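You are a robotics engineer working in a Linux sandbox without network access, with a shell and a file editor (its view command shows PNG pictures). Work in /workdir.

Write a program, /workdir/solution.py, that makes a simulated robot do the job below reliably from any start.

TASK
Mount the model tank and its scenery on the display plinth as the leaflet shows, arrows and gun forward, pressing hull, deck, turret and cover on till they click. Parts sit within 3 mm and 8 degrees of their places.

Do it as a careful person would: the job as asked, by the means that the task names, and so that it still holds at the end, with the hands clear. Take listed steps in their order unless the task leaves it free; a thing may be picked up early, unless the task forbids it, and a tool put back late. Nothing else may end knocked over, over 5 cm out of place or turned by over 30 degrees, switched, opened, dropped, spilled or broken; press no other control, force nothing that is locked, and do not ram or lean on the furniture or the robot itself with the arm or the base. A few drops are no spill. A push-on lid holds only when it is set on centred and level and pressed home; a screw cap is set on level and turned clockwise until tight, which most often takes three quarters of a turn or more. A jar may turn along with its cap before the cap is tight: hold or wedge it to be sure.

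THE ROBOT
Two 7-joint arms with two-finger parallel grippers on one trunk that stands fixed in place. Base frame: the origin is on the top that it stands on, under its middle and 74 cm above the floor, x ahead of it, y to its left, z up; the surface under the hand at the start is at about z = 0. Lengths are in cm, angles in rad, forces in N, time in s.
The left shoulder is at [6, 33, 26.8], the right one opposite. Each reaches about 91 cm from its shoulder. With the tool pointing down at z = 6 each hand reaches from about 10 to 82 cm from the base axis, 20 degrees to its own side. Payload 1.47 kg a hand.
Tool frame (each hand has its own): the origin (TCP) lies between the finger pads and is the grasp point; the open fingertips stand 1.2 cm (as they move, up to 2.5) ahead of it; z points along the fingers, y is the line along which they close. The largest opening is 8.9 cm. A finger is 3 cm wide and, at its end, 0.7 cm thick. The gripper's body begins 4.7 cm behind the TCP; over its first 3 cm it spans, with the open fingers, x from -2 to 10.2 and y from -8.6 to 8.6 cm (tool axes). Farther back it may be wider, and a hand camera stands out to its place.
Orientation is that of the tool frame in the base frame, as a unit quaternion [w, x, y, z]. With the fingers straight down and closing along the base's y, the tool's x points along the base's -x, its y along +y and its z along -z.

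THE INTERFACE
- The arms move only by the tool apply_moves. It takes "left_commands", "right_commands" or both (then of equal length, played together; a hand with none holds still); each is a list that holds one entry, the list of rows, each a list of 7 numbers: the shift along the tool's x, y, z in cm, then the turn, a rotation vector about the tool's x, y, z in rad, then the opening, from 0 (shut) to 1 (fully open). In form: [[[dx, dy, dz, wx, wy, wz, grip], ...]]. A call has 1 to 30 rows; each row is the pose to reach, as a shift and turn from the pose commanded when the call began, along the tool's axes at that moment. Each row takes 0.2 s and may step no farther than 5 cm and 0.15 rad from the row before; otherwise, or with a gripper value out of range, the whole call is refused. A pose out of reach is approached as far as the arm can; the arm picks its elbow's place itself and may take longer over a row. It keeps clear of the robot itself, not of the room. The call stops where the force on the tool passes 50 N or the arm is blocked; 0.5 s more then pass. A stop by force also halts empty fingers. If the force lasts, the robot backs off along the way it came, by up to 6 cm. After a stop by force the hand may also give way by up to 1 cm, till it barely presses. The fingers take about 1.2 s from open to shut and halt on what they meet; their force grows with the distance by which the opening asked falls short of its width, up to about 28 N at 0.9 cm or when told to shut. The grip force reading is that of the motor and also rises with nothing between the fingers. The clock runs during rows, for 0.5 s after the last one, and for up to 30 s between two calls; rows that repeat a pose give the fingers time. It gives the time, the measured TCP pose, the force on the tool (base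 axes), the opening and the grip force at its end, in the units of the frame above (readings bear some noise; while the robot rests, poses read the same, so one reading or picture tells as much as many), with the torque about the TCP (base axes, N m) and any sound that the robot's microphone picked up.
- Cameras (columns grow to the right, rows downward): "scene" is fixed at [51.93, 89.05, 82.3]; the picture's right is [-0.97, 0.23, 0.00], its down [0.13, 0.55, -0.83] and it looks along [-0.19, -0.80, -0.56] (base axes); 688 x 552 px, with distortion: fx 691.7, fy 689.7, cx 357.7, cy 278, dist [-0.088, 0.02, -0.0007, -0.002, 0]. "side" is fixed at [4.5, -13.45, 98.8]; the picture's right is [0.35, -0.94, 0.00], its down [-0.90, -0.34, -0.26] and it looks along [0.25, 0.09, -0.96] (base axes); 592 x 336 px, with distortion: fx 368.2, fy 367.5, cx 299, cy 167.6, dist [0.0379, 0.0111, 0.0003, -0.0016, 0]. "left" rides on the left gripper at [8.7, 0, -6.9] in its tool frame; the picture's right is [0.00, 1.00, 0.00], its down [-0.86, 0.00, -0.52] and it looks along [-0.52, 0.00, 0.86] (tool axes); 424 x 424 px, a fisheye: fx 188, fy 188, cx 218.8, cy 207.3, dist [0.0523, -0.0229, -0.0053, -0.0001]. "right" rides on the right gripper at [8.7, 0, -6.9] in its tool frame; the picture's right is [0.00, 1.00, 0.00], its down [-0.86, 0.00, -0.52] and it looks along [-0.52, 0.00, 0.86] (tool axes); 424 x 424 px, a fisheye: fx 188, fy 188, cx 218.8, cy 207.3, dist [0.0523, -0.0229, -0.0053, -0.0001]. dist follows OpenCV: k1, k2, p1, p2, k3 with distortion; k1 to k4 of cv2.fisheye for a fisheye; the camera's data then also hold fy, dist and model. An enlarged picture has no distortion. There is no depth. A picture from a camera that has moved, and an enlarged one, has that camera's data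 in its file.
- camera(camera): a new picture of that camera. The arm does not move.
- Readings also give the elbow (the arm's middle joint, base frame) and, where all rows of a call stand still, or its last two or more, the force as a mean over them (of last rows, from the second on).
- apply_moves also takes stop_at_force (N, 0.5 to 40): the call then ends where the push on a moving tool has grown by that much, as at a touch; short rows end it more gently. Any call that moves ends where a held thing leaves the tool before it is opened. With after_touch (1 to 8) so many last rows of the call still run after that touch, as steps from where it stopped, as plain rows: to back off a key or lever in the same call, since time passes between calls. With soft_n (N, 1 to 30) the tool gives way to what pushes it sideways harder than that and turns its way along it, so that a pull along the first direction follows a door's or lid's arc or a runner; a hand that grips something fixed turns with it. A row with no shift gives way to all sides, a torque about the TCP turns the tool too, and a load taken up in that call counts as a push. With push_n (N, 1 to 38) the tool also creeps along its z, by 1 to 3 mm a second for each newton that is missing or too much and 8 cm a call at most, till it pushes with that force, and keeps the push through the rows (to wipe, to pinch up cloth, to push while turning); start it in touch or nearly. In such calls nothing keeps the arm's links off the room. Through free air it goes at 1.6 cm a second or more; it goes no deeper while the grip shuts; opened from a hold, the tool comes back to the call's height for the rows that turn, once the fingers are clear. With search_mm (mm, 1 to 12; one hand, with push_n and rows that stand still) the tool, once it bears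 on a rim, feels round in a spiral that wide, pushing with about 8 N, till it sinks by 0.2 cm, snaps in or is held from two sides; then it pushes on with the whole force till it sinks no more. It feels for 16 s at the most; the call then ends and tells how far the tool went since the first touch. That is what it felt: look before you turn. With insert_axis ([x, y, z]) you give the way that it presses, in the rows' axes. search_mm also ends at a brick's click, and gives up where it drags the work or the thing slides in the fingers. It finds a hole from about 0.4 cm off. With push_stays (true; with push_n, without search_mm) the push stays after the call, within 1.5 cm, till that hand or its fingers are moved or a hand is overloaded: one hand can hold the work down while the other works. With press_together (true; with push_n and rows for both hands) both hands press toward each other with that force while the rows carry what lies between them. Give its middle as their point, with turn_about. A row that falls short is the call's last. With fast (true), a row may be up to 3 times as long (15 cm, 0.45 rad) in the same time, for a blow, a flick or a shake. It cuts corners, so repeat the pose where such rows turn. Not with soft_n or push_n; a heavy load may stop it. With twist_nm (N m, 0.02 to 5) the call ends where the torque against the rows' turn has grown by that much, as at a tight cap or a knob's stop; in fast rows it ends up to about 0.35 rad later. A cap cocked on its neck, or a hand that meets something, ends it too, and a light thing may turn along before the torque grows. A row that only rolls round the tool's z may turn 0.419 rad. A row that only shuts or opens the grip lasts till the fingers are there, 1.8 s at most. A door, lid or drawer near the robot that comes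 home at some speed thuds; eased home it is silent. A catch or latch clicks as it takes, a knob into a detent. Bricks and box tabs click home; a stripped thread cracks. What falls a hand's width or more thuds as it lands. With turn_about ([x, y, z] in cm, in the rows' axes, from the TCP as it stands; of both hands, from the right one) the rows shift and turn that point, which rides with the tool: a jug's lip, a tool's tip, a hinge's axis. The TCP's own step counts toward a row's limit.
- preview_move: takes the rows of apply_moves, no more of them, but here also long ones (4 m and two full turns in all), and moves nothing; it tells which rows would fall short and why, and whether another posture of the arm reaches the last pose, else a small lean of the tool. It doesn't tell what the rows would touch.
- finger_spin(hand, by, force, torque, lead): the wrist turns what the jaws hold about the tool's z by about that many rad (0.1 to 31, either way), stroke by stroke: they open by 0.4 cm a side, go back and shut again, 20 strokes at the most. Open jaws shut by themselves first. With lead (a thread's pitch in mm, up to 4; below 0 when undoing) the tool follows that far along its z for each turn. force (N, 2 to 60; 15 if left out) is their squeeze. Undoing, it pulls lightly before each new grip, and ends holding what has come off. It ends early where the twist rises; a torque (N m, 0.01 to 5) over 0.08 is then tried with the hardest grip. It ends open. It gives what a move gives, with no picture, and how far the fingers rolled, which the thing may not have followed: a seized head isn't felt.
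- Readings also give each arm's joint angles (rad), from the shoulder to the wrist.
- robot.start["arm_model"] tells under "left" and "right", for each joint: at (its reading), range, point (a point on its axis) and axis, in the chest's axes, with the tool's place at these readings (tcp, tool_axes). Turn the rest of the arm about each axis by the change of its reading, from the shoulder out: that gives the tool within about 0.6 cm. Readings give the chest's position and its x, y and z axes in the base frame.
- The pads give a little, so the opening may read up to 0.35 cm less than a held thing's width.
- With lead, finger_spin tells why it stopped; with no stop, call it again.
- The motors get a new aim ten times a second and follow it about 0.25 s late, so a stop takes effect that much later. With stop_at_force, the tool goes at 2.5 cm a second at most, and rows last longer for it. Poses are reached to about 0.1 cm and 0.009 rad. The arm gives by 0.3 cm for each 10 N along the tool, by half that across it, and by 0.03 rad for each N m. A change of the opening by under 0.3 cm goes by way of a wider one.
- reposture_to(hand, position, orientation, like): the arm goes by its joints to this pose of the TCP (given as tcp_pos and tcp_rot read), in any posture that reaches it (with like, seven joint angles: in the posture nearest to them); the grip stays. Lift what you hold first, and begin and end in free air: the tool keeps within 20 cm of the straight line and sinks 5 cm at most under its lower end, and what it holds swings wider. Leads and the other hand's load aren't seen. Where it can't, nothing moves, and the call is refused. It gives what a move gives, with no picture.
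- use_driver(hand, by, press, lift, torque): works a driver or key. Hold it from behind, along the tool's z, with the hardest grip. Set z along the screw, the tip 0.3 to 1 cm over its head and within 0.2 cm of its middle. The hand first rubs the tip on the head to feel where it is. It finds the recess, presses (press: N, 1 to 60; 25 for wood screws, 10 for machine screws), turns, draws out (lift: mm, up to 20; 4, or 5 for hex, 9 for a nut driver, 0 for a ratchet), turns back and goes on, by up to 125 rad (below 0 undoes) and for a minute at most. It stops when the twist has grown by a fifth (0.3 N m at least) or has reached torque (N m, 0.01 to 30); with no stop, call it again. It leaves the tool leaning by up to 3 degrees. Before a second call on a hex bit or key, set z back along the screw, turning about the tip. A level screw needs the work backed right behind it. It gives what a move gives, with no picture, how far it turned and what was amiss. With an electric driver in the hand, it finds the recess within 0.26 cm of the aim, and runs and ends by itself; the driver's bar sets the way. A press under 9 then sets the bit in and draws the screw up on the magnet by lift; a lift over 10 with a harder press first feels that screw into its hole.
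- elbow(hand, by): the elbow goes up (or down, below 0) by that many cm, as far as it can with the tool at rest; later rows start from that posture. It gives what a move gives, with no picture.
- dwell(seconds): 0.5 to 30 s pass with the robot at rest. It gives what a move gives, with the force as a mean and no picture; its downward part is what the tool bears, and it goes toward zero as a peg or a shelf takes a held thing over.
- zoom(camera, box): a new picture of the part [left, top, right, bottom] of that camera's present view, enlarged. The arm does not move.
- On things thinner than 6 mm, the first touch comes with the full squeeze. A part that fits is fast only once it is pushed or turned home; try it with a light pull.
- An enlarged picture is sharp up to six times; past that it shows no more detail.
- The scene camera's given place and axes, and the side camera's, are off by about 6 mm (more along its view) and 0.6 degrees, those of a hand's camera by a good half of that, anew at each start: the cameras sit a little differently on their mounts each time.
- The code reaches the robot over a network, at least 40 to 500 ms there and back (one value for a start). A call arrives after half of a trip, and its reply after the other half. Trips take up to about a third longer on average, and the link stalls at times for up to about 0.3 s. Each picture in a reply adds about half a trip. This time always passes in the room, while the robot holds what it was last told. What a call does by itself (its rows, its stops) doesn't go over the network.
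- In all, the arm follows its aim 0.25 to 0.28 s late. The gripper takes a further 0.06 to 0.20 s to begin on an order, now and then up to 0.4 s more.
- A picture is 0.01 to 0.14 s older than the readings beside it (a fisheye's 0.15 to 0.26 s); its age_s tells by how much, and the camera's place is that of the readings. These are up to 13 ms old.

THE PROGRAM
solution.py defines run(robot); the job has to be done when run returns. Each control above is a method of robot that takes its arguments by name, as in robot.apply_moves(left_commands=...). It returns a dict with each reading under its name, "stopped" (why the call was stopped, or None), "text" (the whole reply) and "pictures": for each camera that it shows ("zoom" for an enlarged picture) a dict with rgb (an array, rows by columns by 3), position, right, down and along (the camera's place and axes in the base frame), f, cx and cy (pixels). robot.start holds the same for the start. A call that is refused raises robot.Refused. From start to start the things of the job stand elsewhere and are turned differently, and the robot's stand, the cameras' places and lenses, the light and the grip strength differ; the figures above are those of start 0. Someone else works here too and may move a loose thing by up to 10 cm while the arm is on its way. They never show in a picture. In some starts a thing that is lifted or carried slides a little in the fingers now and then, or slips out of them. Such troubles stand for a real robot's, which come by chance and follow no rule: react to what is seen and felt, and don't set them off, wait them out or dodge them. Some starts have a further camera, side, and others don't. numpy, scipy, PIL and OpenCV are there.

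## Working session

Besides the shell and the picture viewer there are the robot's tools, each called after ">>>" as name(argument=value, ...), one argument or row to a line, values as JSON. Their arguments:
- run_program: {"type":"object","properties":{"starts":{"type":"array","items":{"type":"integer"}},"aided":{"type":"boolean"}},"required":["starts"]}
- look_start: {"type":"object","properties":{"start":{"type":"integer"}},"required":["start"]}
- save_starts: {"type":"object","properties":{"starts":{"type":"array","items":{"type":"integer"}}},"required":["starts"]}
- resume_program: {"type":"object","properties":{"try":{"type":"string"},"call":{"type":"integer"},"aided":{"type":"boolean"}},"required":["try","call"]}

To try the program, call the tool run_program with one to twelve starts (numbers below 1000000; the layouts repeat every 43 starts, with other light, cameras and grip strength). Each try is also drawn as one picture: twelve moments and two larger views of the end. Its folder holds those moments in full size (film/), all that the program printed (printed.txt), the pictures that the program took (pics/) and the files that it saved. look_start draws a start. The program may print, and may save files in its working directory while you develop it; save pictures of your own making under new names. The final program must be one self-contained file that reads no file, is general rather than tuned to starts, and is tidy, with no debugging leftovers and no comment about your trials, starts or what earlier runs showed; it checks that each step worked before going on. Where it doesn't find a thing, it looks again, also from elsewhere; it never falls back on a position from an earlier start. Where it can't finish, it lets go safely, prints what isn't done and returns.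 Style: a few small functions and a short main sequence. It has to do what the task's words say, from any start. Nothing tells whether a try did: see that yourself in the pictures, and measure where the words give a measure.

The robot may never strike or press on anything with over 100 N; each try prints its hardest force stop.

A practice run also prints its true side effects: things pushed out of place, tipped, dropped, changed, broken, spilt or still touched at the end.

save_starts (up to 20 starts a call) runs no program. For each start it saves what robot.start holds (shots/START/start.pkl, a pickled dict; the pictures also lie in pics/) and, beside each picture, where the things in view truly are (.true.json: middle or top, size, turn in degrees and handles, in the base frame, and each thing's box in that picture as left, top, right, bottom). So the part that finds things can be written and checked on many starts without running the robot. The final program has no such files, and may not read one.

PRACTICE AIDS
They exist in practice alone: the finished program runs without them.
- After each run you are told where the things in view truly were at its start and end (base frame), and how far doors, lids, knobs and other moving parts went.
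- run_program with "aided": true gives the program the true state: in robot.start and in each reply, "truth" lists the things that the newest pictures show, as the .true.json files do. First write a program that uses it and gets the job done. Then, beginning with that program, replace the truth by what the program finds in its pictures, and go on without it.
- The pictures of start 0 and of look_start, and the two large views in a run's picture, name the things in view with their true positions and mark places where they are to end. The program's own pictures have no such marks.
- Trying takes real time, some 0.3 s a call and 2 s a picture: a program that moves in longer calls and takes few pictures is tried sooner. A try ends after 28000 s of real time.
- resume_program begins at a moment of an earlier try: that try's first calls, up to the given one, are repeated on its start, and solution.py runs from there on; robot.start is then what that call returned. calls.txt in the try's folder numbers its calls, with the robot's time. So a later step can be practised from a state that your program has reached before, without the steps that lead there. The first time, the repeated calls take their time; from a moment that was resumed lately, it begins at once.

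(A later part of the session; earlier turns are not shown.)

```bash
cd /workdir/dev; cat src/3_vision.py src/4_search.py
```

```text
# ---------------------------------------------------------------- measuring by outline

MOUNT = np.array([[0, -0.8557, -0.5175, 8.673], [1, 0, 0, 0], [0, -0.5175, 0.8557, -6.917], [0, 0, 0, 1]])
CAST = (0.96, 0.99, 1)  # the table's hue beside white


def project(lens, camera, points):
    seen = (points - camera[:3, 3]) @ camera[:3, :3]
    if lens.get("model") == "fisheye":
        off_axis = np.hypot(seen[..., :1], seen[..., 1:2]) + 1e-9
        angle = np.arctan2(off_axis, seen[..., 2:])
        scale = angle * np.polyval([*lens["dist"][::-1], 1], angle ** 2) / off_axis
    else:
        scale = 1 / np.maximum(seen[..., 2:], 0.5)
    return seen[..., :2] * scale * lens["f"] + [lens["cx"], lens["cy"]]


def zoom_box(lens, camera, points):
    """The box in the fisheye picture whose enlargement, which is free of distortion, shows the points."""
    rays = np.clip(project(dict(f=1, cx=0, cy=0), camera, points), (-1.6, -1.4), (1.6, 0.8))
    middle, half = (rays.min(0) + rays.max(0)) / 2, max(0.19, np.ptp(rays, axis=0).max() / 2 + 0.08)
    square = np.array([[(middle[0] + x, middle[1] + y, 1) for x in (-half, half)] for y in (-half, half)])
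    corners = project(lens, np.eye(4), square)
    edges = corners[:, 0, 0].max(), corners[0, :, 1].max(), corners[:, 1, 0].min(), corners[1, :, 1].min()
    return [int(edge) for edge in np.clip(np.add(edges, (-2, -2, 3, 3)), 0, lens["rgb"].shape[0] - 1)]


class View:
    """A picture of a hand's camera, with a mask of what is hidden in it."""

    def __init__(self, picture, white, mount_error):
        self.picture, self.mount_error = picture, mount_error
        self.rgb = (picture["rgb"] / white / CAST).astype(np.float32)
        self.nominal = np.eye(4)
        self.nominal[:3] = np.transpose([picture[key] for key in ("right", "down", "along", "position")])
        self.eye, self.hand = self.nominal[:3, 3], self.nominal @ inv(MOUNT)
        self.hidden = np.zeros(self.rgb.shape[:2], np.uint8)
        if picture.get("model") == "fisheye":
            self.hidden = cv2.dilate(cv2.erode(np.uint8(picture["rgb"].max(2) < 12), np.ones((5, 5))), np.ones((15, 15)))

    def hide(self, pieces):
        self.hidden |= cv2.dilate(self.mask(pieces), np.ones((15, 15)))

    def project(self, points):
        return project(self.picture, self.nominal @ nudge(self.mount_error), points)

    def mask(self, pieces):
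        mask = np.zeros(self.rgb.shape[:2], np.uint8)
        for piece in pieces:
            fill(mask, self.project(piece), 1)
        return mask


def fill(image, pixels, value):
    cv2.fillConvexPoly(image, cv2.convexHull(np.round(pixels * 16).astype(np.int32)), value, shift=4)


def outline(view, part, pose):
    """Points of the part that lie on its visible outline, with their outward directions in the picture."""
    points, normals = [], []
    for piece in part.pieces:
        pixels = view.project(moved(pose, piece))
        corners = cv2.convexHull(pixels.astype(np.float32), returnPoints=False).ravel()
        for i, j in zip(corners, np.roll(corners, -1)):
            side = pixels[j] - pixels[i]
            count = int(np.clip(norm(side) / 3, 1, 300))
            points.extend(piece[i] + np.outer((np.arange(count) + 0.5) / count, piece[j] - piece[i]))
            normals.extend([side[::-1] * [1, -1] / (norm(side) + 1e-9)] * count)
    points, normals = np.array(points), np.array(normals)
    covered = view.mask([moved(pose, piece) for piece in part.pieces]) | view.hidden
    covered = np.pad(covered[5:-5, 5:-5], 5, constant_values=1)
    beside = view.project(moved(pose, points)) + 2 * normals
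    visible = map_coordinates(covered, beside.T[::-1], order=0, cval=1) == 0
    return points[visible], normals[visible]


def nearest_edges(view, part, pose, reach):
    """Pairs the outline with the edges within `reach` pixels, and tells which of those are distinct."""
    points, normals = outline(view, part, pose)
    if len(points) < 20:
        raise Setback(f"the {part.name} is out of sight")
    contrast = cv2.GaussianBlur(view.rgb, (0, 0), 0.7)
    contrast = (np.log(0.2 + contrast) if reach > 3 else contrast) @ part.tint   # the log hides shading but shifts edges
    steps = np.arange(-reach - 3, reach + 3.1, 0.5)
    pixels = view.project(moved(pose, points))
    lines = pixels[:, None] + steps[:, None] * normals[:, None]
    fall = -gaussian_filter1d(map_coordinates(contrast, lines.T[::-1], order=1, mode="nearest").T, 2, order=1)
    peak = (fall * np.exp(-0.5 * (steps / reach) ** 2))[:, 6:-6].argmax(1) + 6
    before, at, after = (fall[np.arange(len(peak)), peak + i] for i in (-1, 0, 1))
    offset = steps[peak] + np.clip(0.25 * (before - after) / np.minimum(before - 2 * at + after, -1e-9), -0.5, 0.5)
    distinct = (at > np.maximum(before, after)) & (at > max(0.006, 0.25 * np.median(at)))
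    return points, normals, pixels + offset[:, None] * normals, distinct


def misfit(view, pose, edges):
    points, normals, pixels, distinct = edges
    return ((view.project(moved(pose, points)) - pixels) * normals).sum(1)[distinct]


def shifted(pose, x, y, yaw):
    """The pose slid over the table and turned on the spot."""
    return frame(*(pose[:3, 3] + (x, y, 0)), yaw) @ frame(*-pose[:3, 3]) @ pose


def solve(errors, count, reach):
    return least_squares(lambda x: np.r_[errors(x), 3 * x], np.zeros(count), loss="cauchy",
                         f_scale=max(0.7, reach / 4), x_scale="jac", max_nfev=15).x


def fit(view, part, pose):
    """The pose near the given one at which the part's outline lies on the picture's edges."""
    pixels_per_cm = view.picture["f"] / norm(pose[:3, 3] - view.eye)
    for reach in np.geomspace(np.clip(0.3 * pixels_per_cm, 6, 16), 3, 4).round():
        edges = nearest_edges(view, part, pose, reach)
        pose = shifted(pose, *solve(lambda x: misfit(view, shifted(pose, *x), edges), 3, reach))
    return pose


def support(view, part, pose):
    """The share of the outline that the picture bears out."""
    edges = nearest_edges(view, part, pose, 4)
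    return (abs(misfit(view, pose, edges)) < 2).sum() / len(edges[0])


def fit_mount(views, part, pose):
    """Finds a part's pose together with the mount error that several views of it share."""
    mount_error = views[0].mount_error
    for reach in (24, 14, 8, 5, 3):
        edges = [nearest_edges(view, part, pose, reach) for view in views]
        so_far = mount_error.copy()

        def errors(x):
            mount_error[:] = so_far + x[3:]
            trial = shifted(pose, *x[:3])
            return np.concatenate([*map(misfit, views, [trial] * len(views), edges), mount_error[3:] / 0.005])

        amounts = solve(errors, 9, reach)
        mount_error[:] = so_far + amounts[3:]
        pose = shifted(pose, *amounts[:3])
    return pose


# ---------------------------------------------------------------- finding by colour

OPPONENTS = np.array([[0.25, 2.4, 0.6], [0.25, -3.3, 0.6], [0.25, 0.9, -1.2]], np.float32)


def signature(rgb):
    """Brightness, redness and yellowness on a log scale, with strong ones damped; all are zero for the table."""
    signs = np.log((rgb + 0.1) / 1.1) @ OPPONENTS
    return signs / np.sqrt(1 + 0.4 * (signs ** 2).sum(-1, keepdims=True))


def overhead(view, part, grid, cell):
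    """The signatures at a level grid of points, and how well each of them is seen."""
    pixels = view.project(grid).astype(np.float32)
    blur = 0.01 + 0.3 * np.median(norm(np.diff(pixels, axis=0), axis=2))
    rgb = cv2.remap(cv2.GaussianBlur(view.rgb, (0, 0), blur), pixels, None, cv2.INTER_LINEAR)
    seen = cv2.remap(1 - view.hidden, pixels, None, cv2.INTER_NEAREST).astype(np.float32)
    table = cv2.morphologyEx(rgb[..., 2], cv2.MORPH_CLOSE, np.ones((int(8 / cell) | 1,) * 2))
    signs = signature(rgb / np.maximum(table, 0.45)[..., None])
    if part.clear:  # all that shows of it is a faint, thin rim
        rim = cv2.morphologyEx(signs[..., 0], cv2.MORPH_BLACKHAT, np.ones((int(1 / cell) | 1,) * 2))
        signs = np.dstack([-0.35 * np.clip((rim - 0.012) / 0.04, 0, 1), 0.3 * norm(signs, axis=2), 0 * rim])
    else:           # hues that the part does not have count less
        hues = signature(np.float32([colour for _, colour in part.paints]))
        kinship = (signs @ hues.T / norm(hues, axis=1)).max(2) / (norm(signs, axis=2) + 1e-6)
        signs *= np.clip(4 * kinship - 2.7, 0.55, 1)[..., None]
    return signs * seen[..., None], seen


def drawing(view, part, pose, middle, radius, cell):
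    """How the part at that pose would look on the grid round `middle`, and the area that it spans."""
    eye, count = view.eye, 2 * radius + 1
    rgb, area = np.ones((3 * count, 3 * count, 3), np.float32), np.zeros((count, count), np.float32)
    for piece, colour in part.paints:
        rays = moved(pose, piece) - eye
        cells = (eye + rays * (middle[2] - eye[2]) / rays[:, 2:] - middle)[:, :2] / cell + radius
        fill(rgb, 3 * cells + 1, colour)
        fill(area, cells, 1)
    margin = cv2.getStructuringElement(cv2.MORPH_ELLIPSE, (2 * int(1.3 / cell) + 1,) * 2)
    return signature(cv2.blur(rgb, (5, 5))[1::3, 1::3]), cv2.dilate(area, margin)


def matches(views, part, poses, reach):
    """Slides drawings of the part at these poses over the table. Yields likeness (up to 1) and pose, best first."""
    middle = np.r_[poses[0][:2, 3], moved(poses[0], part.pieces[-1])[:, 2].mean()]
    size = norm(np.vstack(part.pieces), axis=1).max() + 2
    cell = 0.25 if reach[0] > 10 else size / 60
    radius = int(size / cell)
    xs, ys = (np.arange(-int(r / cell) - radius, int(r / cell) + radius + 1) * cell for r in reach)
    likeness = np.zeros((len(poses), len(ys) - 2 * radius, len(xs) - 2 * radius), np.float32)
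    for view in views:
        signs, seen = overhead(view, part, middle + np.stack(np.meshgrid(xs, ys, 0), -1)[:, :, 0], cell)
        weights = np.dstack([0.3 + 0.7 * seen, (signs ** 2).sum(2)])
        for k, pose in enumerate(poses):
            drawn, area = drawing(view, part, pose, middle, radius, cell)
            likeness[k] += (2 * cv2.matchTemplate(signs, drawn, cv2.TM_CCORR)
                            / cv2.matchTemplate(weights, np.dstack([(drawn ** 2).sum(2), area]), cv2.TM_CCORR))
    while True:
        k, j, i = np.unravel_index(likeness.argmax(), likeness.shape)
        yield likeness[k, j, i] / len(views), shifted(poses[k], xs[i + radius], ys[j + radius], 0)
        likeness[:, max(0, j - radius):j + radius, max(0, i - radius):i + radius] = 0


def all_ways(part, place, levels=(0,), turns=72):
    """The poses in which the part may lie at that place."""
    return [frame(*place, level, turn * 2 * pi / turns) @ rest
            for level in levels for rest in part.rests() for turn in range(turns)]


def sweep(view, part):
    """The likeliest places of the part in the strip of the table under a lookout."""
    return matches([view], part, all_ways(part, (28, view.eye[1] - 3), turns=48), (32, 17))
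```

```bash
cd /workdir/dev; cat src/5_arm.py src/6_plan.py
```

```text
# ---------------------------------------------------------------- the arms

FULL_OPENING = 8.9
BASES = {"left": np.array([6, 33]), "right": np.array([6, -33])}
PARKED = {"left": (24, 44, 50, 0, 0), "right": (14, -70, 30, -1.4, 0)}
POSTS = [(0, 0, 6.5), (6, 33, 5.5), (6, -33, 5.5)]      # the robot's mast and columns: x, y, radius
LANE = 31           # x of the free lane between the robot and the leaflet
LEAFLET_FOOT = 43   # the leaflet is taken to lean back from here unless a part shows that there is more room
CARRY = 7.4         # hand and load travel this high, above all parts

PROFILE = [(3.7, -15), (3, -9), (2.4, -4.8), (0, -4.8), (-2.4, -4.8), (-2.7, -7), (-3, -10), (-3.7, -15), (-4.5, -22)]
BODY = mirrored(*[(x, y, z) for x, z in PROFILE for y in (0, 2.6, 5.2)],                       # the gripper's housing,
                (-5.7, 1.6, -8.4), (-5.7, 0, -8.4), (-5.7, 1.6, -12),                          # its plug
                (9.8, 2, -6.7), (9.8, 0, -6.7), (11, 2, -8.8), (7, 1.5, -7), (4.5, 1.5, -7))   # and its camera


def fingertip(opening):
    """How far the fingertips stand ahead of the TCP."""
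    return sqrt(5.5 ** 2 - (opening / 2 - 0.9) ** 2) - 3


def fingers(opening):
    tip, half = fingertip(opening), opening / 2
    profile = [(half, tip), (half + 0.7, tip), (half + 1.15, tip - 0.9), (half + 2.5, -1.5),
               (5.2 + 0.4 * opening, -4), (half, -2)]
    finger = np.array([(x, y, z) for x in (-1.5, 0, 1.5) for y, z in profile])
    return [finger, finger * [1, -1, 1]]


def hand_points(opening):
    return np.vstack([*fingers(opening), BODY])


def room_cost(points, foot=LEAFLET_FOOT):
    """Grows as the points come near the robot's posts or the leaflet."""
    gaps = [(norm(points[:, :2] - (x, y), axis=1) - radius).min() for x, y, radius in POSTS]
    gaps.append((foot + 0.7 * points[:, 2] - points[:, 0]).min())
    return 2 * np.maximum(0, 1 - np.array(gaps)).sum()


def above(pose, shape, height=CARRY):
    """The pose raised till all of the shape that rides on the tool is at least that high."""
    return raised(pose, max(0, height - moved(hand_frame(pose), shape)[:, 2].min()))


class Arm:
    def __init__(self, robot, side):
        self.robot, self.side, self.base = robot, side, BASES[side]
        self.lens = robot.start["pictures"][side]
        self.white = np.median(self.lens["rgb"][-55:-25, 180:260], axis=(0, 1))     # the gripper's white body
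        self.mount_error, self.calibrated = np.zeros(6), False
        self.bias = np.eye(4)       # from the TCP's reading to where the camera's data put it
        self.grip, self.clicks = 1.0, 0     # clicks counts the catches that took, less those that gave way
        self.load, self.hold = None, None   # the held part and its frame in the tool's
        self.tried = []             # the frames at which it has set out to grip
        self.locate(robot.start)

    def locate(self, reply):
        """Takes the hand's pose from the readings alone."""
        self.read(reply)
        self.aim = self.at          # the commanded frame, from which rows count
        self.doubt = 0.01           # its variance
        self.pose = hand_pose(self.at)
        roll = reply[f"{self.side}_joint angles"][6]
        wound = self.azimuth(self.pose) + (roll if self.side == "left" else -roll)
        self.pose[3] = wound + wrap(self.pose[3] - wound)

    def read(self, reply):
        w, *vector = reply[f"{self.side}_tcp_rot"]
        self.at = nudge([*reply[f"{self.side}_tcp_pos"], *Rotation.from_quat([*vector, w]).as_rotvec()]) @ self.bias
        self.opening = float(np.clip(reply[f"{self.side}_width"], 0, FULL_OPENING))
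        self.clicks += str(reply.get("heard")).count("snap") - str(reply.get("heard")).count("pop")

    def shape(self):
        """Points of the hand and its load, in the tool frame."""
        return np.vstack([hand_points(self.opening), *self.load_pieces()])

    def load_pieces(self):
        return [moved(self.hold, piece) for piece in self.load.solids] if self.load else []

    def wrist(self, pose):
        """Where the wrist is from the shoulder."""
        x, y, z, yaw, tilt = pose
        return np.r_[(x, y) - self.base, z - 26.8] + 24.7 * np.r_[-sin(tilt) * cos(yaw), -sin(tilt) * sin(yaw), cos(tilt)]

    def azimuth(self, pose):
        return atan2(*self.wrist(pose)[1::-1])

    def unwound(self, pose):
        """The same pose, with its yaw counted so that the wrist is turned by less than half a turn."""
        return np.r_[pose[:3], self.azimuth(pose) + wrap(pose[3] - self.azimuth(pose)), pose[4]]

    def strain(self, pose):
        """Grows as the pose folds, stretches or twists the arm, or lays it against the mast."""
        wrist, twist = self.wrist(pose), abs(pose[3] - self.azimuth(pose))
        mast = norm(self.base + wrist[:2] * np.clip(-self.base @ wrist[:2] / (wrist[:2] @ wrist[:2]), 0, 1))
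        excess = np.maximum(0, (21 - norm(wrist[:2]), norm(wrist) - 64, 6 * (twist - 2.5), 13 - mast))
        return 0.3 * excess @ excess + 0.1 * twist

    def distrust(self, hand):
        """Grows with each earlier try to grip at that frame."""
        return 1.5 * sum(norm((hand - earlier) * (8, 8, 8, 0.5)) < 1.2 for earlier in self.tried)

    def easy_near(self, pose):
        """The pose, shifted as little as it takes to make it easy and clear of the room."""
        def cost(shift):
            trial = pose + shift
            return 0.2 * norm(shift) + self.strain(trial) + 3 * room_cost(moved(hand_frame(trial), shape))

        shape = self.shape()
        return pose + min(((x, y, 0, 0, 0) for x, y in product(range(-21, 22, 3), repeat=2)), key=cost)

    def route(self, start, goal, shape):
        """Poses that lead up, across and down to the goal, by way of the lane where that is clearer."""
        goal, level = self.unwound(goal), min(max(start[2], goal[2]), 24)
        twists = [pose[3] - self.azimuth(pose) for pose in (start, goal)]

        def across(*vias):
            corners = np.array([start[:2], *vias, goal[:2]])
            poses = np.linspace(start, goal, 7)
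            poses[:, 2] = np.maximum(poses[:, 2], level)
            for axis in (0, 1):
                poses[:, axis] = np.interp(range(7), np.linspace(0, 6, len(corners)), corners[:, axis])
            for pose in poses:
                pose[3] = np.clip(pose[3], *(self.azimuth(pose) + np.r_[min(-2.5, *twists), max(2.5, *twists)]))
            return poses

        def cost(poses):
            worst = max(self.strain(pose) + 3 * room_cost(moved(hand_frame(pose), shape)) for pose in poses)
            return worst + 0.02 * norm(np.diff(poses[:, :2], axis=0), axis=1).sum()

        ways = [across(), across((LANE, (start[1] + goal[1]) / 2)), across((LANE, start[1]), (LANE, goal[1]))]
        return [*min(ways, key=cost), goal]

    def rows(self, poses):
        rows, last = [], np.array([0, 0, 0, 1.0])
        for pose in poses:
            step = inv(self.aim) @ hand_frame(pose)
            turn = Rotation.from_matrix(step[:3, :3]).as_quat()
            last = turn if turn @ last > 0 else -turn
            vector = last[:3] * 2 * atan2(norm(last[:3]), last[3]) / (norm(last[:3]) + 1e-12)
            rows.append([float(value) for value in (*step[:3, 3], *vector, self.grip)])
        return {f"{self.side}_commands": [rows]}

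    def reaches(self, poses):
        try:
            return "every row is in reach" in self.robot.preview_move(**self.rows(poses))["text"]
        except self.robot.Refused:
            return False

    def play(self, poses, **limits):
        """One call of rows. Tells whether it was stopped on the way."""
        reply = self.robot.apply_moves(**self.rows(poses), **limits)
        self.read(reply)
        nearest = min(poses, key=lambda pose: norm(hand_frame(pose) - self.at))
        self.track(nearest if reply["stopped"] else poses[-1], "push_n" in limits)
        if self.load and self.opening < 0.5 * self.load.width:
            part, self.load = self.load, None
            part.pose = frame(*self.pose[:2])
            raise Setback(f"the {part.name} slipped out of the fingers")
        if any("out of reach" in key for key in reply) and not reply["stopped"] and norm(self.pose - poses[-1]) > 0.3:
            raise Setback(f"the {self.side} arm fell short")
        return bool(reply["stopped"])

    def track(self, expected, crept=False):
        """Updates the commanded frame, weighing where it should be against where the hand has landed."""
        miss = difference(hand_pose(self.at), expected)
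        astray = crept or norm(miss[:3]) > 0.3 or norm(miss[3:]) > 0.02
        self.doubt += astray + (0.003 * norm(expected - self.pose)) ** 2 + 0.012 ** 2
        trust = self.doubt / (self.doubt + 0.05 ** 2)
        self.doubt *= 1 - trust
        self.aim = hand_frame(expected) @ nudge(trust * change_of(inv(hand_frame(expected)) @ self.at))
        self.pose = expected + miss * astray

    def move(self, *goals, step=4.0, **limits):
        """Goes through the goals in straight lines and comes to rest. Tells whether it was stopped."""
        poses = [self.pose]
        for goal in goals:
            change = goal - poses[-1]
            count = int(max(norm(change[:3]) / step, norm(change[3:]) / 0.13)) + 1
            poses.extend(np.linspace(poses[-1], goal, count + 1)[1:])
        poses = poses[1:] + poses[-1:] * 2
        return any(self.play(poses[i:i + 30], **limits) for i in range(0, len(poses), 30))

    def travel(self, goal):
        if self.move(*self.route(self.pose, np.array(goal, float), self.shape())):
            raise Setback(f"the {self.side} arm was stopped on its way")

    def rise(self):
        self.move(above(self.pose, self.shape()), step=1.5)

    def touch(self, goal, force=1.5):
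        """Creeps toward the goal till the hand bears on something. Gives its height over the goal."""
        self.move(raised(goal, -0.3), step=0.05, stop_at_force=force)
        return self.at[2, 3] - goal[2]

    def wiggle(self, centre, radii, force):
        """Pushes down lightly while it goes round the centre in a spiral."""
        spiral = [centre[:2] + radius * np.r_[cos(0.7 * i), sin(0.7 * i)] for i, radius in enumerate([*radii, 0, 0])]
        self.play([np.r_[place, self.pose[2], centre[3:]] for place in spiral],
                  push_n=force, insert_axis=(-self.aim[2, :3]).tolist())

    def park(self):
        """Goes out of the way; by its joints if it is stuck."""
        goal = np.array(PARKED[self.side], float)
        try:
            self.travel(goal)
        except Setback:
            *vector, w = Rotation.from_matrix(hand_frame(goal)[:3, :3]).as_quat().tolist()
            self.locate(self.robot.reposture_to(hand=self.side, position=goal[:3].tolist(), orientation=[w, *vector],
                                                like=list(self.robot.start[f"{self.side}_joint angles"])))

    def open(self, opening):
        self.grip = min(1.0, opening / FULL_OPENING)
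        self.read(self.robot.apply_moves(**{f"{self.side}_commands": [[[0, 0, 0, 0, 0, 0, self.grip]]]}))

    def release(self):
        self.load = None
        self.open(self.opening + 0.8)
        self.rise()

    def look(self, points=None):
        """A new picture, enlarged round the points if any are given."""
        if points is None:
            picture = self.robot.camera(camera=self.side)["pictures"][self.side]
        else:
            edges = zoom_box(self.lens, self.at @ MOUNT @ nudge(self.mount_error), points)
            picture = self.robot.zoom(camera=self.side, box=edges)["pictures"]["zoom"]
        view = View(picture, self.white, self.mount_error)
        opaque = fingers(self.opening) + ([] if self.load and self.load.clear else self.load_pieces())
        view.hide([moved(view.hand, piece) for piece in opaque])
        offset = nudge(change_of(inv(self.at) @ view.hand))
        self.bias, self.at, self.aim = self.bias @ offset, self.at @ offset, self.aim @ offset
        return view


# ---------------------------------------------------------------- ways to carry a part

TILTS = np.radians([0, 12, -12, 22, -22, 32, -30, 42])


@dataclass(eq=False)
class Carry:
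    """One way to take a part somewhere."""
    grip: np.ndarray    # the hand's frame in the part's
    width: float
    goal: np.ndarray    # the part's frame at the end
    cost: float


def upright(pose):
    return pose[2, 2] > 0.9


def level_under(part, pose):
    """The level frame on the surface under the part; if that lies on its side, x points toward its top."""
    heading = pose[:2, 0] if upright(pose) else pose[:2, 2]
    return frame(*moved(pose, (0, 0, 1))[:2], moved(pose, part.points)[:, 2].min(), atan2(*heading[::-1]))


def grasp(height, width, yaw, tilt):
    """The hand's frame over the origin, with the lowest finger corner at that height."""
    return hand_frame((0, 0, height + 1.5 * abs(sin(tilt)) + fingertip(width) * cos(tilt), yaw, tilt))


def span(part, grip):
    return np.ptp(moved(inv(grip), part.points)[:, 1])


def seatings(part, plinth):
    """The ways to carry a standing part to its seat."""
    return [Carry(grasp(part.grip, part.width, yaw, tilt), part.width, plinth @ frame(*part.seat, seat_yaw - yaw), 6 * abs(tilt))
            for (yaw, seat_yaw), tilt in product(part.ways, TILTS)]


def rightings(part, pose):
    """The ways to stand a lying part up: the hand comes in low, grips its ends and swings over."""
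    level, middle = level_under(part, pose), moved(pose, (0, 0, 1.2))
    turn = Rotation.align_vectors([(0, 0, 1)], [pose[:3, 2]])[0].as_rotvec()
    goal = nudge([*level[:3, 3], *turn]) @ frame(*-pose[:3, 3]) @ pose
    for lean in np.radians([64, 56]):
        hand = hand_frame((*middle, atan2(-level[1, 0], -level[0, 0]), lean))
        width = span(part, inv(pose) @ hand)
        slide = 1.5 - (middle[2] - level[2, 3] - 0.12) / sin(lean)
        yield Carry(inv(pose) @ hand @ frame(slide, 0, -fingertip(width)), width, goal, 4.5 - 4 * lean)


def shifts(part, levels):
    """The ways to carry the part, as it lies, to one of these (cost, level frame) pairs."""
    lie = inv(level_under(part, part.pose)) @ part.pose
    for yaw, tilt in product(np.arange(0, 2 * pi, pi / 2 if upright(lie) else pi), TILTS):
        usual = upright(lie) and abs(sin(yaw)) < 0.5
        width = part.width if usual else span(part, inv(lie) @ frame(yaw=yaw))
        if width < 7:
            grip = inv(lie) @ grasp(part.grip if upright(lie) else 0.12, width, yaw, tilt)
            yield from (Carry(grip, width, level @ lie, cost + 6 * abs(tilt) + 0.5 * (not usual)) for cost, level in levels)


def gap(points, solid):
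    """How far the points keep from the box round a solid; below zero if they enter it."""
    return np.maximum(solid.min(0) - points, points - solid.max(0)).max(1).min()
```

```bash
cd /workdir/dev; cat src/7_job.py; cat build.sh; cat harness.py
```

```text
# ---------------------------------------------------------------- the job

LOOKOUTS = (-60, -38, -16, 6, 28)   # y of the camera in the views that cover the table
SIGHTS = [(2.3, -2, 0, 10), (0.8, -4, 8, 14), (0.8, -4, -8, 14), (0, -1, 0, 10), (-0.8, -4, 8, 14), (-2.3, -2, 0, 10)]
SPIRALS = np.linspace(0.05, 0.17, 18), np.linspace(0.12, 0.35, 28)


def lookout(y):
    return np.array([27, np.clip(y, LOOKOUTS[0], LOOKOUTS[-1] + 2) - 8.7, 27, pi / 2, 0])


class Job:
    def __init__(self, robot):
        self.left, self.right = self.arms = [Arm(robot, side) for side in ("left", "right")]
        self.plinth, *self.parts = self.kit = make_kit()
        self.arm = None     # the one at work
        self.seats = {}     # the mounted parts and their frames on the plinth

    def use(self, arm):
        """Parks the other arm, so that this one has the table to itself."""
        if self.arm is not arm:
            (self.left if arm is self.right else self.right).park()
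            self.arm = arm
        if arm.grip < 1 and not arm.load:
            arm.open(FULL_OPENING)

    def others(self, part):
        """The rest of the kit, with the poses."""
        poses = {other: other.pose for other in self.kit if other is not part and other.pose is not None}
        return poses | {other: self.plinth.pose @ seat for other, seat in self.seats.items() if other is not part}

    # ------------------------------------------------------------ looking

    def survey(self):
        """Notes where each part seems to be, and then makes sure."""
        self.use(self.right)
        for y in LOOKOUTS:
            self.arm.travel(lookout(y))
            view = self.arm.look()
            for part in self.kit:
                likeness, pose = next(sweep(view, part))
                if likeness > part.likeness:
                    part.likeness, part.pose = likeness, pose
        for part in sorted(self.kit, key=lambda part: -part.pose[1, 3]):
            part.likeness, part.pose = self.inspect(part, part.pose[:2, 3])
            part.lost = part.likeness < part.par

    def inspect(self, part, place):
        """The part's likeness and pose near that place, from enlarged views from two sides."""
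        radius, views = norm(part.points[:, :2], axis=1).max() + 1.5, []
        for y in sorted((place[1] - 2, place[1] + 13), key=lambda y: norm(lookout(y) - self.arm.pose)):
            self.arm.travel(lookout(y))
            views.append(self.arm.look(lathe((radius, 0), (radius, 2)) + (*place, 0)))
        near_plinth = gap(moved(inv(self.plinth.pose), [(*place, 1.5)]), self.plinth.points) < 2
        levels = {0, 1.8, max(1.8, part.seat[2])} if part.upset and near_plinth else {0}
        return next(matches(views, part, all_ways(part, place, levels), (2, 2)))

    def guesses(self, part):
        """Places where the part may be, beginning near where it was."""
        for y in sorted(LOOKOUTS, key=lambda y: abs(y - 3 - part.pose[1, 3])):
            self.arm.travel(lookout(y))
            for likeness, pose in islice(sweep(self.arm.look(), part), 3):
                taken = any(not other.lost and other.likeness > likeness and other is not self.plinth
                            and gap(moved(inv(there), [pose[:3, 3]]), other.points) < 0.1
                            for other, there in self.others(part).items())
                if likeness > 0.55 * part.par and not taken:
                    yield pose[:2, 3]

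    def find(self, part):
        """Searches the table for the part. Near where it was, a poorer match does if there is no good one."""
        self.use(self.right)
        finds = []
        for place in self.guesses(part):
            likeness, pose = self.inspect(part, place)
            if likeness > (0.75 if norm(place - part.pose[:2, 3]) < 14 else 1) * part.par:
                finds.append((likeness, pose))
            if likeness > part.par:
                break
        if not finds:
            raise Setback(f"the {part.name} is nowhere to be seen")
        part.likeness, part.pose = max(finds, key=lambda find: find[0])
        part.lost = False

    def hide_mounted(self, view):
        view.hide([moved(self.plinth.pose @ seat, piece) for part, seat in self.seats.items() for piece in part.pieces])
        return view

    def measure(self, part):
        """Measures the part from where the hand is. Tells whether it is still about where it was."""
        view = self.arm.look(moved(part.pose, np.vstack(part.pieces)))
        turns = [shifted(part.pose, 0, 0, turn) for turn in np.radians([0] if part.ways is ANY_WAY else range(-8, 9, 2))]
        likeness, pose = next(matches([view], part, turns, (2.5, 2.5)))
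        part.lost = likeness < 0.65 * min(part.par, part.likeness) or norm(pose[:2, 3] - part.pose[:2, 3]) > 1.8
        if not part.lost:
            part.pose = pose
            part.pose = fit(self.hide_mounted(view), part, pose)
        return not part.lost

    def calibrate(self):
        """Finds how the arm's camera sits, from views of the plinth from several sides."""
        arm, middle, views = self.arm, self.plinth.pose[:2, 3], []
        for twist, *place in SIGHTS[::1 if arm.pose[3] > arm.azimuth(arm.pose) else -1]:
            yaw = atan2(*(middle - arm.base)[::-1]) + twist
            arm.travel(arm.easy_near(np.r_[moved(frame(*middle, 0, yaw), place), yaw, 0]))
            views.append(self.hide_mounted(arm.look(moved(self.plinth.pose, self.plinth.points))))
        pose = fit_mount(views, self.plinth, self.plinth.pose)
        if min(support(view, self.plinth, pose) for view in views) < 0.35:
            arm.mount_error[:] = 0
            self.plinth.lost = True
            raise Setback("the views of the plinth do not agree")
        self.plinth.pose, arm.calibrated = pose, True

    # ------------------------------------------------------------ planning

    def crowding(self, part, hand, opening):
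        """Grows as the hand at that frame comes near the room or other parts."""
        points = moved(hand, hand_points(opening))
        cost = room_cost(points, max(LEAFLET_FOOT, hand[0, 3] + 3)) + 20 * max(0, 0.6 - moved(hand, BODY)[:, 2].min())
        for other, pose in self.others(part).items():
            if norm(pose[:2, 3] - hand[:2, 3]) < 35:
                room = min(gap(moved(inv(pose), points), solid) for solid in other.solids)
                cost += max(0, 1 - room) + 20 * np.clip(-room, 0, 0.5)
        return cost

    def ranked(self, part, pose, carries):
        """The carries of the part from that pose by either arm, as (cost, arm, carry), easiest first."""
        options = []
        for carry in carries:
            ends = pose @ carry.grip, carry.goal @ carry.grip
            cost = carry.cost + sum(self.crowding(part, end, carry.width + play) for end, play in zip(ends, (1.6, 0.8)))
            for arm in self.arms:
                strain = sum(arm.strain(arm.unwound(hand_pose(end))) for end in ends)
                options.append((cost + strain + 0.8 * (arm is self.left) + arm.distrust(ends[0]), arm, carry))
        return sorted(options, key=lambda option: option[0])

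    def choose(self, part, carries, limit):
        """Puts the arm to work that can do one of the carries most easily, and gives that carry, if any."""
        for cost, arm, carry in self.ranked(part, part.pose, carries)[:20]:
            if cost < limit:
                self.use(arm)
                if not arm.calibrated:
                    self.calibrate()
                pick, place = (arm.unwound(hand_pose(end @ carry.grip)) for end in (part.pose, carry.goal))
                empty = hand_points(carry.width + 1.6)
                loaded = np.vstack([empty, moved(inv(carry.grip), part.points)])
                if arm.reaches([*arm.route(arm.pose, above(pick, empty), empty), pick,
                                *arm.route(above(pick, loaded), above(place, loaded), loaded), raised(place, -0.3)]):
                    return carry

    def onward(self, part, pose):
        """The carries that take the part on from that pose: to its seat, or first onto its foot."""
        return seatings(part, self.plinth.pose) if upright(pose) else list(rightings(part, pose))

    def handy_places(self, part):
        """Free places among those of the kit from which the part is easy to take on, as (cost, level frame)."""
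        taken = np.vstack([np.linspace(pose[:3, 3], moved(pose, other.points), 5).reshape(-1, 3)
                           for other, pose in self.others(part).items()])
        spots = [(one + other) / 2 for one, other in combinations_with_replacement(self.places, 2)]
        radius = norm(part.points[:, :2], axis=1).max()
        rooms = [norm(taken[:, :2] - spot, axis=1).min() - radius for spot in spots]
        best = np.argsort([0.15 * abs(spot[0] - LANE) - min(room, 7) for spot, room in zip(spots, rooms)])[:8]
        lie = inv(level_under(part, part.pose)) @ part.pose
        levels = [frame(*spots[i], 0, turn * pi / 4) for i in best if rooms[i] > 1 for turn in range(8)]
        costs = [self.ranked(part, level @ lie, self.onward(part, level @ lie)[::3])[0][0] for level in levels]
        return [(costs[i], levels[i]) for i in np.argsort(costs)[:8]]

    # ------------------------------------------------------------ handling

    def pick(self, part, carry):
        def goal():
            return arm.pose + difference(hand_pose(part.pose @ carry.grip), arm.pose)

        arm = self.arm
        arm.tried.append(part.pose @ carry.grip)
        arm.travel(above(goal(), hand_points(carry.width + 1.6)))
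        if not self.measure(part):
            raise Setback(f"the {part.name} is not where it was")
        arm.open(carry.width + 1.6)
        arm.move(above(goal(), arm.shape()))
        if arm.move(raised(goal(), 0.5), step=0.5, stop_at_force=4):
            raise Setback(f"the fingers met something on their way down to the {part.name}")
        if not self.measure(part):
            raise Setback(f"the {part.name} is not between the fingers")
        arm.move(goal(), step=0.15, stop_at_force=3)
        arm.open(0)
        if not (carry.width - 0.4 if upright(part.pose) else 0.4 * carry.width) < arm.opening < carry.width + 0.4:
            raise Setback(f"the fingers did not close on the {part.name}")
        shift = (inv(arm.at) @ part.pose - inv(carry.grip))[:3, 3]     # the pads centre and square the part
        arm.load, arm.hold = part, frame(shift[0], 0, shift[2]) @ inv(carry.grip)
        arm.rise()

    def put_down(self, goal):
        arm, part = self.arm, self.arm.load
        pose = above(arm.unwound(hand_pose(goal @ inv(arm.hold))), arm.shape(), 0)
        arm.travel(above(pose, arm.shape()))
        if not arm.move(raised(pose, 1), step=0.4, stop_at_force=3):
            arm.touch(pose)
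        part.pose, part.lost = goal, True
        arm.release()

    def sink(self, part, home):
        """Feels for the ground beside the pocket, then works the part in. Tells whether it went in."""
        arm, aside = self.arm, home + np.r_[-0.3 * np.sign(part.seat[1]) * self.plinth.pose[:2, 1], 0, 0, 0]
        arm.move(raised(aside, arm.pose[2] - home[2]))
        ground = arm.touch(aside)
        arm.move(raised(aside, ground + 0.25), raised(home, ground + 0.25), step=0.2)
        for radii in (None, *SPIRALS):
            if radii is not None:
                arm.wiggle(home, radii, 2)
            if arm.touch(home) < ground - 0.65 * part.depth:
                return True
        return False

    def click(self, home):
        """Works the part onto its seat and presses it. Tells whether it clicked."""
        arm, before = self.arm, self.arm.clicks
        arm.touch(home, 2)
        for radii in SPIRALS:
            if arm.clicks <= before:
                arm.wiggle(home, radii, 1.5)
            if arm.clicks <= before:
                arm.touch(home, 3)
        return arm.clicks > before

    def insert(self, part, seat):
        def home():
            return arm.unwound(hand_pose(self.plinth.pose @ seat @ inv(arm.hold)))

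        arm = self.arm
        for _ in range(3):
            arm.travel(above(home(), arm.shape()))
            if not self.measure(self.plinth):
                raise Setback("the plinth is not where it was")
            arm.move(above(home(), arm.shape()))
            if not arm.move(raised(home(), part.depth + 0.9), step=0.4, stop_at_force=3):
                if self.click(home()) if part.clicks else self.sink(part, home()):
                    arm.release()
                    return
            arm.rise()
        raise Setback(f"the {part.name} did not go into its seat")

    def advance(self, part):
        """Takes the part to its seat if it can, and else to where that will be easier."""
        for thing in self.plinth, part:
            if thing.lost:
                self.find(thing)
        plinth, on_table = self.plinth.pose, level_under(part, part.pose)[2, 3] < 0.5
        onward = on_table and self.choose(part, self.onward(part, part.pose), 9)
        carry = onward or self.choose(part, shifts(part, self.handy_places(part)), 40)
        if not carry:
            raise Setback(f"no arm can take the {part.name} from where it lies")
        self.pick(part, carry)
        if onward and upright(part.pose):
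            seat = inv(plinth) @ carry.goal
            self.insert(part, seat)
            self.seats[part] = seat
            self.plinth.paints += [(moved(seat, piece), colour) for piece, colour in part.paints]
        else:
            self.put_down(carry.goal)

    def recover(self, part):
        """Puts back what the hand holds, and gets it clear."""
        part.lost = part.upset = True
        if self.arm.load:
            self.arm.rise()
            self.put_down(part.pose)
        else:
            self.arm.release()

    def mount(self, part):
        """Tells whether the part could be mounted."""
        step = self.advance
        for _ in range(24):
            try:
                step(part)
                step = self.advance
            except Setback as setback:
                print(f"Trying again: {setback}.")
                step = self.recover
            if part in self.seats:
                return True
        return False


def run(robot):
    job = Job(robot)
    job.survey()
    job.places = [part.pose[:2, 3] for part in job.kit if not part.lost]
    for part in job.parts:
        if not job.mount(part):
            break
    job.arm.park()
#!/bin/bash
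# build.sh [extra files...] -> /workdir/solution.py ; also dev/sol.py (clean)
cd /workdir/dev; cat src/*.py > sol.py; cat sol.py "$@" > ../solution.py; python3 -c "import ast;ast.parse(open('/workdir/solution.py').read())"; wc -l sol.py


# ================================================================ DEV HARNESS
import pickle, time, traceback, builtins
TN={'plinth':'display plinth','wall':'miniature brick wall','name plate':'name plate','drums':'miniature oil drums','tree':'miniature fir tree','hull':'tracked lower hull','deck':'model deck','turret':'model turret','cover':'clear display cover'}
TRUTH={}; PICS=[]; LOG=[]; CALLS=[0]; JOB=[]; TAG=['']; AIDED=[0]
np.set_printoptions(precision=3,suppress=True,linewidth=200)
def log(*a): LOG.append('[%d] '%CALLS[0]+' '.join(str(x) for x in a))
def print(*a): log('PRINT',*a); builtins.print(*a)
def true_pose(name):
    t=TRUTH.get(TN[name])
    if t is None: return None
    return frame(*t['centre'][:2],max(0,t['foot_top_z'][0]) if t['foot_top_z'][0]>.3 else 0,np.radians(t['yaw']))@frame({'hull':.08,'turret':2.9}.get(name,0))
def brief(T): return None if T is None else np.r_[T[:3,3],np.degrees(Rotation.from_matrix(T[:3,:3]).as_euler('ZYX'))].round(2)
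def tr(name):
    t=TRUTH.get(TN[name]); return None if t is None else (t['centre'],t['yaw'],t['tilt'],t['foot_top_z'])
class Spy:
    def __init__(s,robot):
        s.last=dict(robot.start); s.robot=robot; s.start=robot.start; s.Refused=robot.Refused; s.note(robot.start)
    def note(s,o):
        for t in o.get('truth') or []:
            old=TRUTH.get(t['name']); held=[TN[a.load.name] for j in JOB for a in j.arms if a.load]
            if old and t['name'] in TN.values() and t['name'] not in held and (norm(np.subtract(old['centre'],t['centre']))>.19): log('MOVED',t['name'],old['centre'],old['yaw'],'->',t['centre'],t['yaw'],t['tilt'])
            TRUTH[t['name']]=t
    def __getattr__(s,name):
        def call(**kw):
            o=getattr(s.robot,name)(**kw)
            if name=='preview_move':
                if 'every row' not in o['text']: log('preview',list(kw)[0][:5],o['text'][:150].replace('\n',' '))
                return o
            CALLS[0]+=1; s.note(o); s.last.update(o)
            side=next((k.split('_')[0] for k in kw if k.endswith('_commands')),None)
            if side and (o['stopped'] and 'force on the tool changed' not in o['stopped'] or o.get('heard') and o['heard']!='snap' or any('out of reach' in k for k in o) or VERBOSE):
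                log('  ',side,np.array(o[side+'_tcp_pos']),'F',o[side+'_force'],'w',o[side+'_width'],str(o['stopped'])[:70],'HEARD '+str(o['heard']) if o.get('heard') else '',['SHORT' for k in o if 'out of reach' in k] or '')
            return o
        return call
VERBOSE=False
def wrap_method(cls,name,after=None,before=None):
    f=getattr(cls,name)
    def g(self,*a,**k):
        if before: before(self,*a,**k)
        r=f(self,*a,**k)
        if after: after(self,r,*a,**k)
        return r
    setattr(cls,name,g)
def keep(arm,view,*a,**k):
    p=dict(view.picture); p['rgb']=cv2.imencode('.png',p['rgb'])[1]
    st=[f.name for f in traceback.extract_stack() if f.name not in('g','keep','run','<module>')][-4:]
    PICS.append(dict(pic=p,side=arm.side,call=CALLS[0],opening=arm.opening,truth=dict(TRUTH),err=arm.mount_error,load=arm.load and arm.load.name,hold=arm.hold,stack=st,tag=TAG[0],poses={q.name:q.pose for q in JOB[0].kit}))
wrap_method(Arm,'look',keep)
wrap_method(Job,'__init__',lambda j,r,*a:JOB.append(j))
wrap_method(Job,'calibrate',lambda j,r:log('calibrated',j.arm.side,j.arm.mount_error,err(j.plinth)))
wrap_method(Job,'mount',lambda j,r,p,*a:(r and AIDED[0] and j.arm.look(moved(j.others(None)[p],p.points)),log('DONE' if r else 'GAVE UP',p.name,rel(p))),lambda j,p,*a:(TAG.__setitem__(0,p.name),log('=====',p.name,'t',getattr(j.right.robot,'last',{}).get('time_s') if CALLS[0] else 0)))
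def err(p,pose=None):
    t=true_pose(p.name); pose=p.pose if pose is None else pose
    if t is None: return brief(pose).tolist()
    if tr(p.name)[2]>5 or not upright(pose): return brief(level_under(p,pose))[:4].tolist(),'up' if upright(pose) else 'lying',tr(p.name)
    return 'err',brief(inv(t)@pose)[:4].tolist()
wrap_method(Job,'inspect',lambda j,r,p,pl:log('inspect',p.name,pl.round(0),'%.2f'%r[0],'LOW' if r[0]<p.par else '',err(p,r[1])))
LAST=[0]
_matches=matches
def matches(*a):
    for x in _matches(*a): LAST[0]=x; yield x
wrap_method(Job,'measure',lambda j,r,p:log('measure',p.name,'%.2f'%LAST[0][0],'' if r else 'WARN lost','fit moved %.2f'%norm((p.pose-LAST[0][1])[:2,3]),err(p)))
wrap_method(Job,'choose',lambda j,r,p,c,l:log('choose',l,r and (j.arm.side,hand_pose(p.pose@r.grip).round(2).tolist(),hand_pose(r.goal@r.grip).round(2).tolist(),round(j.ranked(p,p.pose,[r])[0][0],1))))
wrap_method(Job,'pick',lambda j,r,p,c:log('picked w',j.arm.opening))
wrap_method(Job,'put_down',lambda j,r,g:log('put_down',brief(g),tr(TAG[0])))
wrap_method(Arm,'touch',lambda a,r,g,f=0:log('   touch %.2f'%r,a.robot.last[a.side+'_force'],a.clicks,a.load and rel(a.load)))
wrap_method(Arm,'wiggle',lambda a,r,g,rr,f:log('   wiggle %d %.2f'%(len(rr),a.at[2,3]-g[2]),a.clicks))
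def rel(p):
    if true_pose('plinth') is None or true_pose(p.name) is None: return ''
    return 'off',(brief(inv(true_pose('plinth')@frame(*p.seat))@true_pose(p.name))[:4]).tolist(),'tilt',tr(p.name)[2]
HELD={}
def after_play(arm,r,poses,**k):
    if arm.load and TN[arm.load.name] in TRUTH:
        t=TRUTH[TN[arm.load.name]]; p=np.r_[moved(inv(arm.at),t['centre']),t['tilt']]
        old=HELD.get(id(arm.load))
        if old is None or old[1]!=GRASPS[0] or abs(p-old[0])[:3].max()>.17 or abs(p-old[0])[3]>1:
            if old is not None and old[1]==GRASPS[0]: log('SLID',arm.load.name,(p-old[0]).round(2),'hand tilt %.2f'%arm.pose[4],'z %.1f'%arm.pose[2],'tilt',t['tilt'])
            HELD[id(arm.load)]=(p,GRASPS[0])
    if r and 'stop_at_force' in k and 'touch' not in [f.name for f in traceback.extract_stack()]: log('WARN guard',(arm.at[:3,3]-poses[-1][:3]).round(2),k['stop_at_force'],'F',arm.robot.last[arm.side+'_force'])
GRASPS=[0]
def after_open(arm,r,w):
    if w==0:
        GRASPS[0]+=1
        for q in JOB[0].kit:
            t=TRUTH.get(TN[q.name])
            if t: HELD[id(q)]=(np.r_[moved(inv(arm.at),t['centre']),t['tilt']],GRASPS[0])
wrap_method(Arm,'play',after_play); wrap_method(Arm,'open',after_open)
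_run=run
def run(robot):
    t=time.time(); c=time.process_time(); AIDED[0]='truth' in robot.start
    try: _run(Spy(robot))
    except Exception: log('CRASH',traceback.format_exc()); builtins.print('CRASH')
    finally:
        log('END real %.0f cpu %.0f pics %d'%(time.time()-t,time.process_time()-c,len(PICS)))
        open('log.txt','w').write('\n'.join(LOG)+'\n'); pickle.dump(PICS,open('views.pkl','wb'))
```

```bash
cd /workdir/dev; cat lg.py ck.py ed.py off.py; ls ../runs | tail -12
```

```text
import sys,glob,re
# compact log view: lg.py run [starts] ; env V=1 for more
import os
pat=os.environ.get('P','SLID|PRINT|CRASH|Error|MOVED|GAVE|preview|HEARD|stopped|SHORT|END|LOW|put_down|WARN')
for st in (sys.argv[2:] or ['*']):
  for f in sorted(glob.glob('/workdir/runs/%03d_start%s/log.txt'%(int(sys.argv[1]),st)),key=lambda f:int(f.split('start')[1].split('/')[0])):
    L=open(f).read().split('\n'); cur=None; n={}
    for l in L:
        if '=====' in l: cur=l.split('===== ')[1].split(' t ')[0][-5:]
        if ' wiggle ' in l: n[cur]=n.get(cur,0)+1
    print('##',f.split('/')[-2],'wiggles',' '.join('%s:%d'%x for x in n.items()))
    seen={}
    for l in L:
        key=re.sub(r'[-\d\s.,]','',l)[:22]; seen[key]=seen.get(key,0)+1
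        if re.search(pat,l) and seen[key]<=int(os.environ.get('N',3)): print('  ',re.sub(' +',' ',l)[:int(os.environ.get('W',170))])
import sys,glob,re
# one line per part: touches (t height), wiggles (w), clicks
for f in sorted(glob.glob('/workdir/runs/%03d_start%s/log.txt'%(int(sys.argv[1]),sys.argv[2] if len(sys.argv)>2 else '*'))):
    o=f.split('/')[-2]; c=0
    for l in open(f):
        if '=====' in l: o+=' | '+l.split('===== ')[1].split(' t ')[0][-5:]+':'
        m=re.search(r'touch (\S+) \[.*?\] (-?\d+)',l); w=re.search(r'wiggle (\d+) (\S+) (-?\d+)',l)
        if m: o+=' t'+m[1].replace('0.','.')
        if w: o+=' w'+w[2].replace('0.','.')
        if 'pop' in l: o+=' POP'
        if 'measure plinth' in l: o+=' ^'
        k=int(m[2]) if m else int(w[3]) if w else c
        if k>c: o+='!'
        c=k
    print(o[:int(sys.argv[3]) if len(sys.argv)>3 else 520])
def sub(path,old,new,count=1):
    path='/workdir/dev/'+path; s=open(path).read(); assert old in s,('missing',path,old[:60]); open(path,'w').write(s.replace(old,new) if count==0 else s.replace(old,new,count))
def between(path,a,b,new):
    path='/workdir/dev/'+path; s=open(path).read(); i=s.index(a); j=s.index(b,i+1) if b else len(s); open(path,'w').write(s[:i]+new+s[j:])
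import sys,pickle,glob; sys.path.insert(0,'/workdir/dev')
from sol import *
np.set_printoptions(precision=3,suppress=True,linewidth=200)
TN={'plinth':'display plinth','wall':'miniature brick wall','name plate':'name plate','drums':'miniature oil drums','tree':'miniature fir tree','hull':'tracked lower hull','deck':'model deck','turret':'model turret','cover':'clear display cover'}
KIT={p.name:p for p in make_kit()}
def load(run,start='*'):
    out=[]
    for f in sorted(glob.glob('/workdir/runs/%03d_start%s/views.pkl'%(run,start))):
        V=pickle.load(open(f,'rb'))
        for v in V: v['run']=run; v['start']=int(f.split('start')[1].split('/')[0])
        out+=V
    return out
WH={}
def white(v):
    k=v['run'],v['start'],v['side']
    if k not in WH: WH[k]=np.median(cv2.imread('/workdir/runs/%03d_start%d/pics/000_%s.png'%k)[-55:-25,180:260,::-1],axis=(0,1))
    return WH[k]
def mkview(v,err=None,load=True):
    p=dict(v['pic'],rgb=cv2.imdecode(v['pic']['rgb'],-1))
    hid=[moved(v['hold'],q) for q in KIT[v['load']].pieces] if load and v['load'] and v['load']!='cover' else []
    w=View(p,white(v),v['err'] if err is None else err); w.hide([moved(w.hand,q) for q in (*fingers(v['opening']),*hid)]); return w
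def true_pose(v,name):
    t=v['truth'].get(TN[name])
    if t is None: return None
    return frame(*t['centre'][:2],t['foot_top_z'][0] if t['foot_top_z'][0]>.3 else 0,np.radians(t['yaw']))@frame({'hull':.08,'turret':2.9}.get(name,0))
def brief(T): return np.r_[T[:3,3],np.degrees(Rotation.from_matrix(T[:3,:3]).as_euler('ZYX'))].round(3)
def draw(view,items=(),text='',sc=1.0,gain=1.2):
    im=cv2.resize(np.clip(view.rgb[...,::-1]*170*gain,0,255).astype(np.uint8),None,fx=sc,fy=sc,interpolation=cv2.INTER_CUBIC if sc>1 else cv2.INTER_AREA)
    for part,pose in items:
        pts,n=outline(view,part,pose)
        for q in view.project(moved(pose,pts))[::2]: cv2.circle(im,tuple(np.round(((q+.5)*sc-.5)*16).astype(int).tolist()),10,(255,0,255),-1,cv2.LINE_AA,4)
    cv2.putText(im,text,(3,13),0,.45,(0,255,255))
    return im
def sheet(ims,cols,out='/workdir/dev/t.png'):
    ims=list(ims); h=max(i.shape[0] for i in ims); w=max(i.shape[1] for i in ims)
    ims=[cv2.copyMakeBorder(i,0,h-i.shape[0],0,w-i.shape[1],0) for i in ims]
    while len(ims)%cols: ims.append(ims[0]*0)
    cv2.imwrite(out,np.vstack([np.hstack(ims[i:i+cols]) for i in range(0,len(ims),cols)]))
029_start24
029_start26
029_start30
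029_start35
029_start42
029_start7
030_start44
030_start45
030_start46
030_start49
030_start51
030_start62
```

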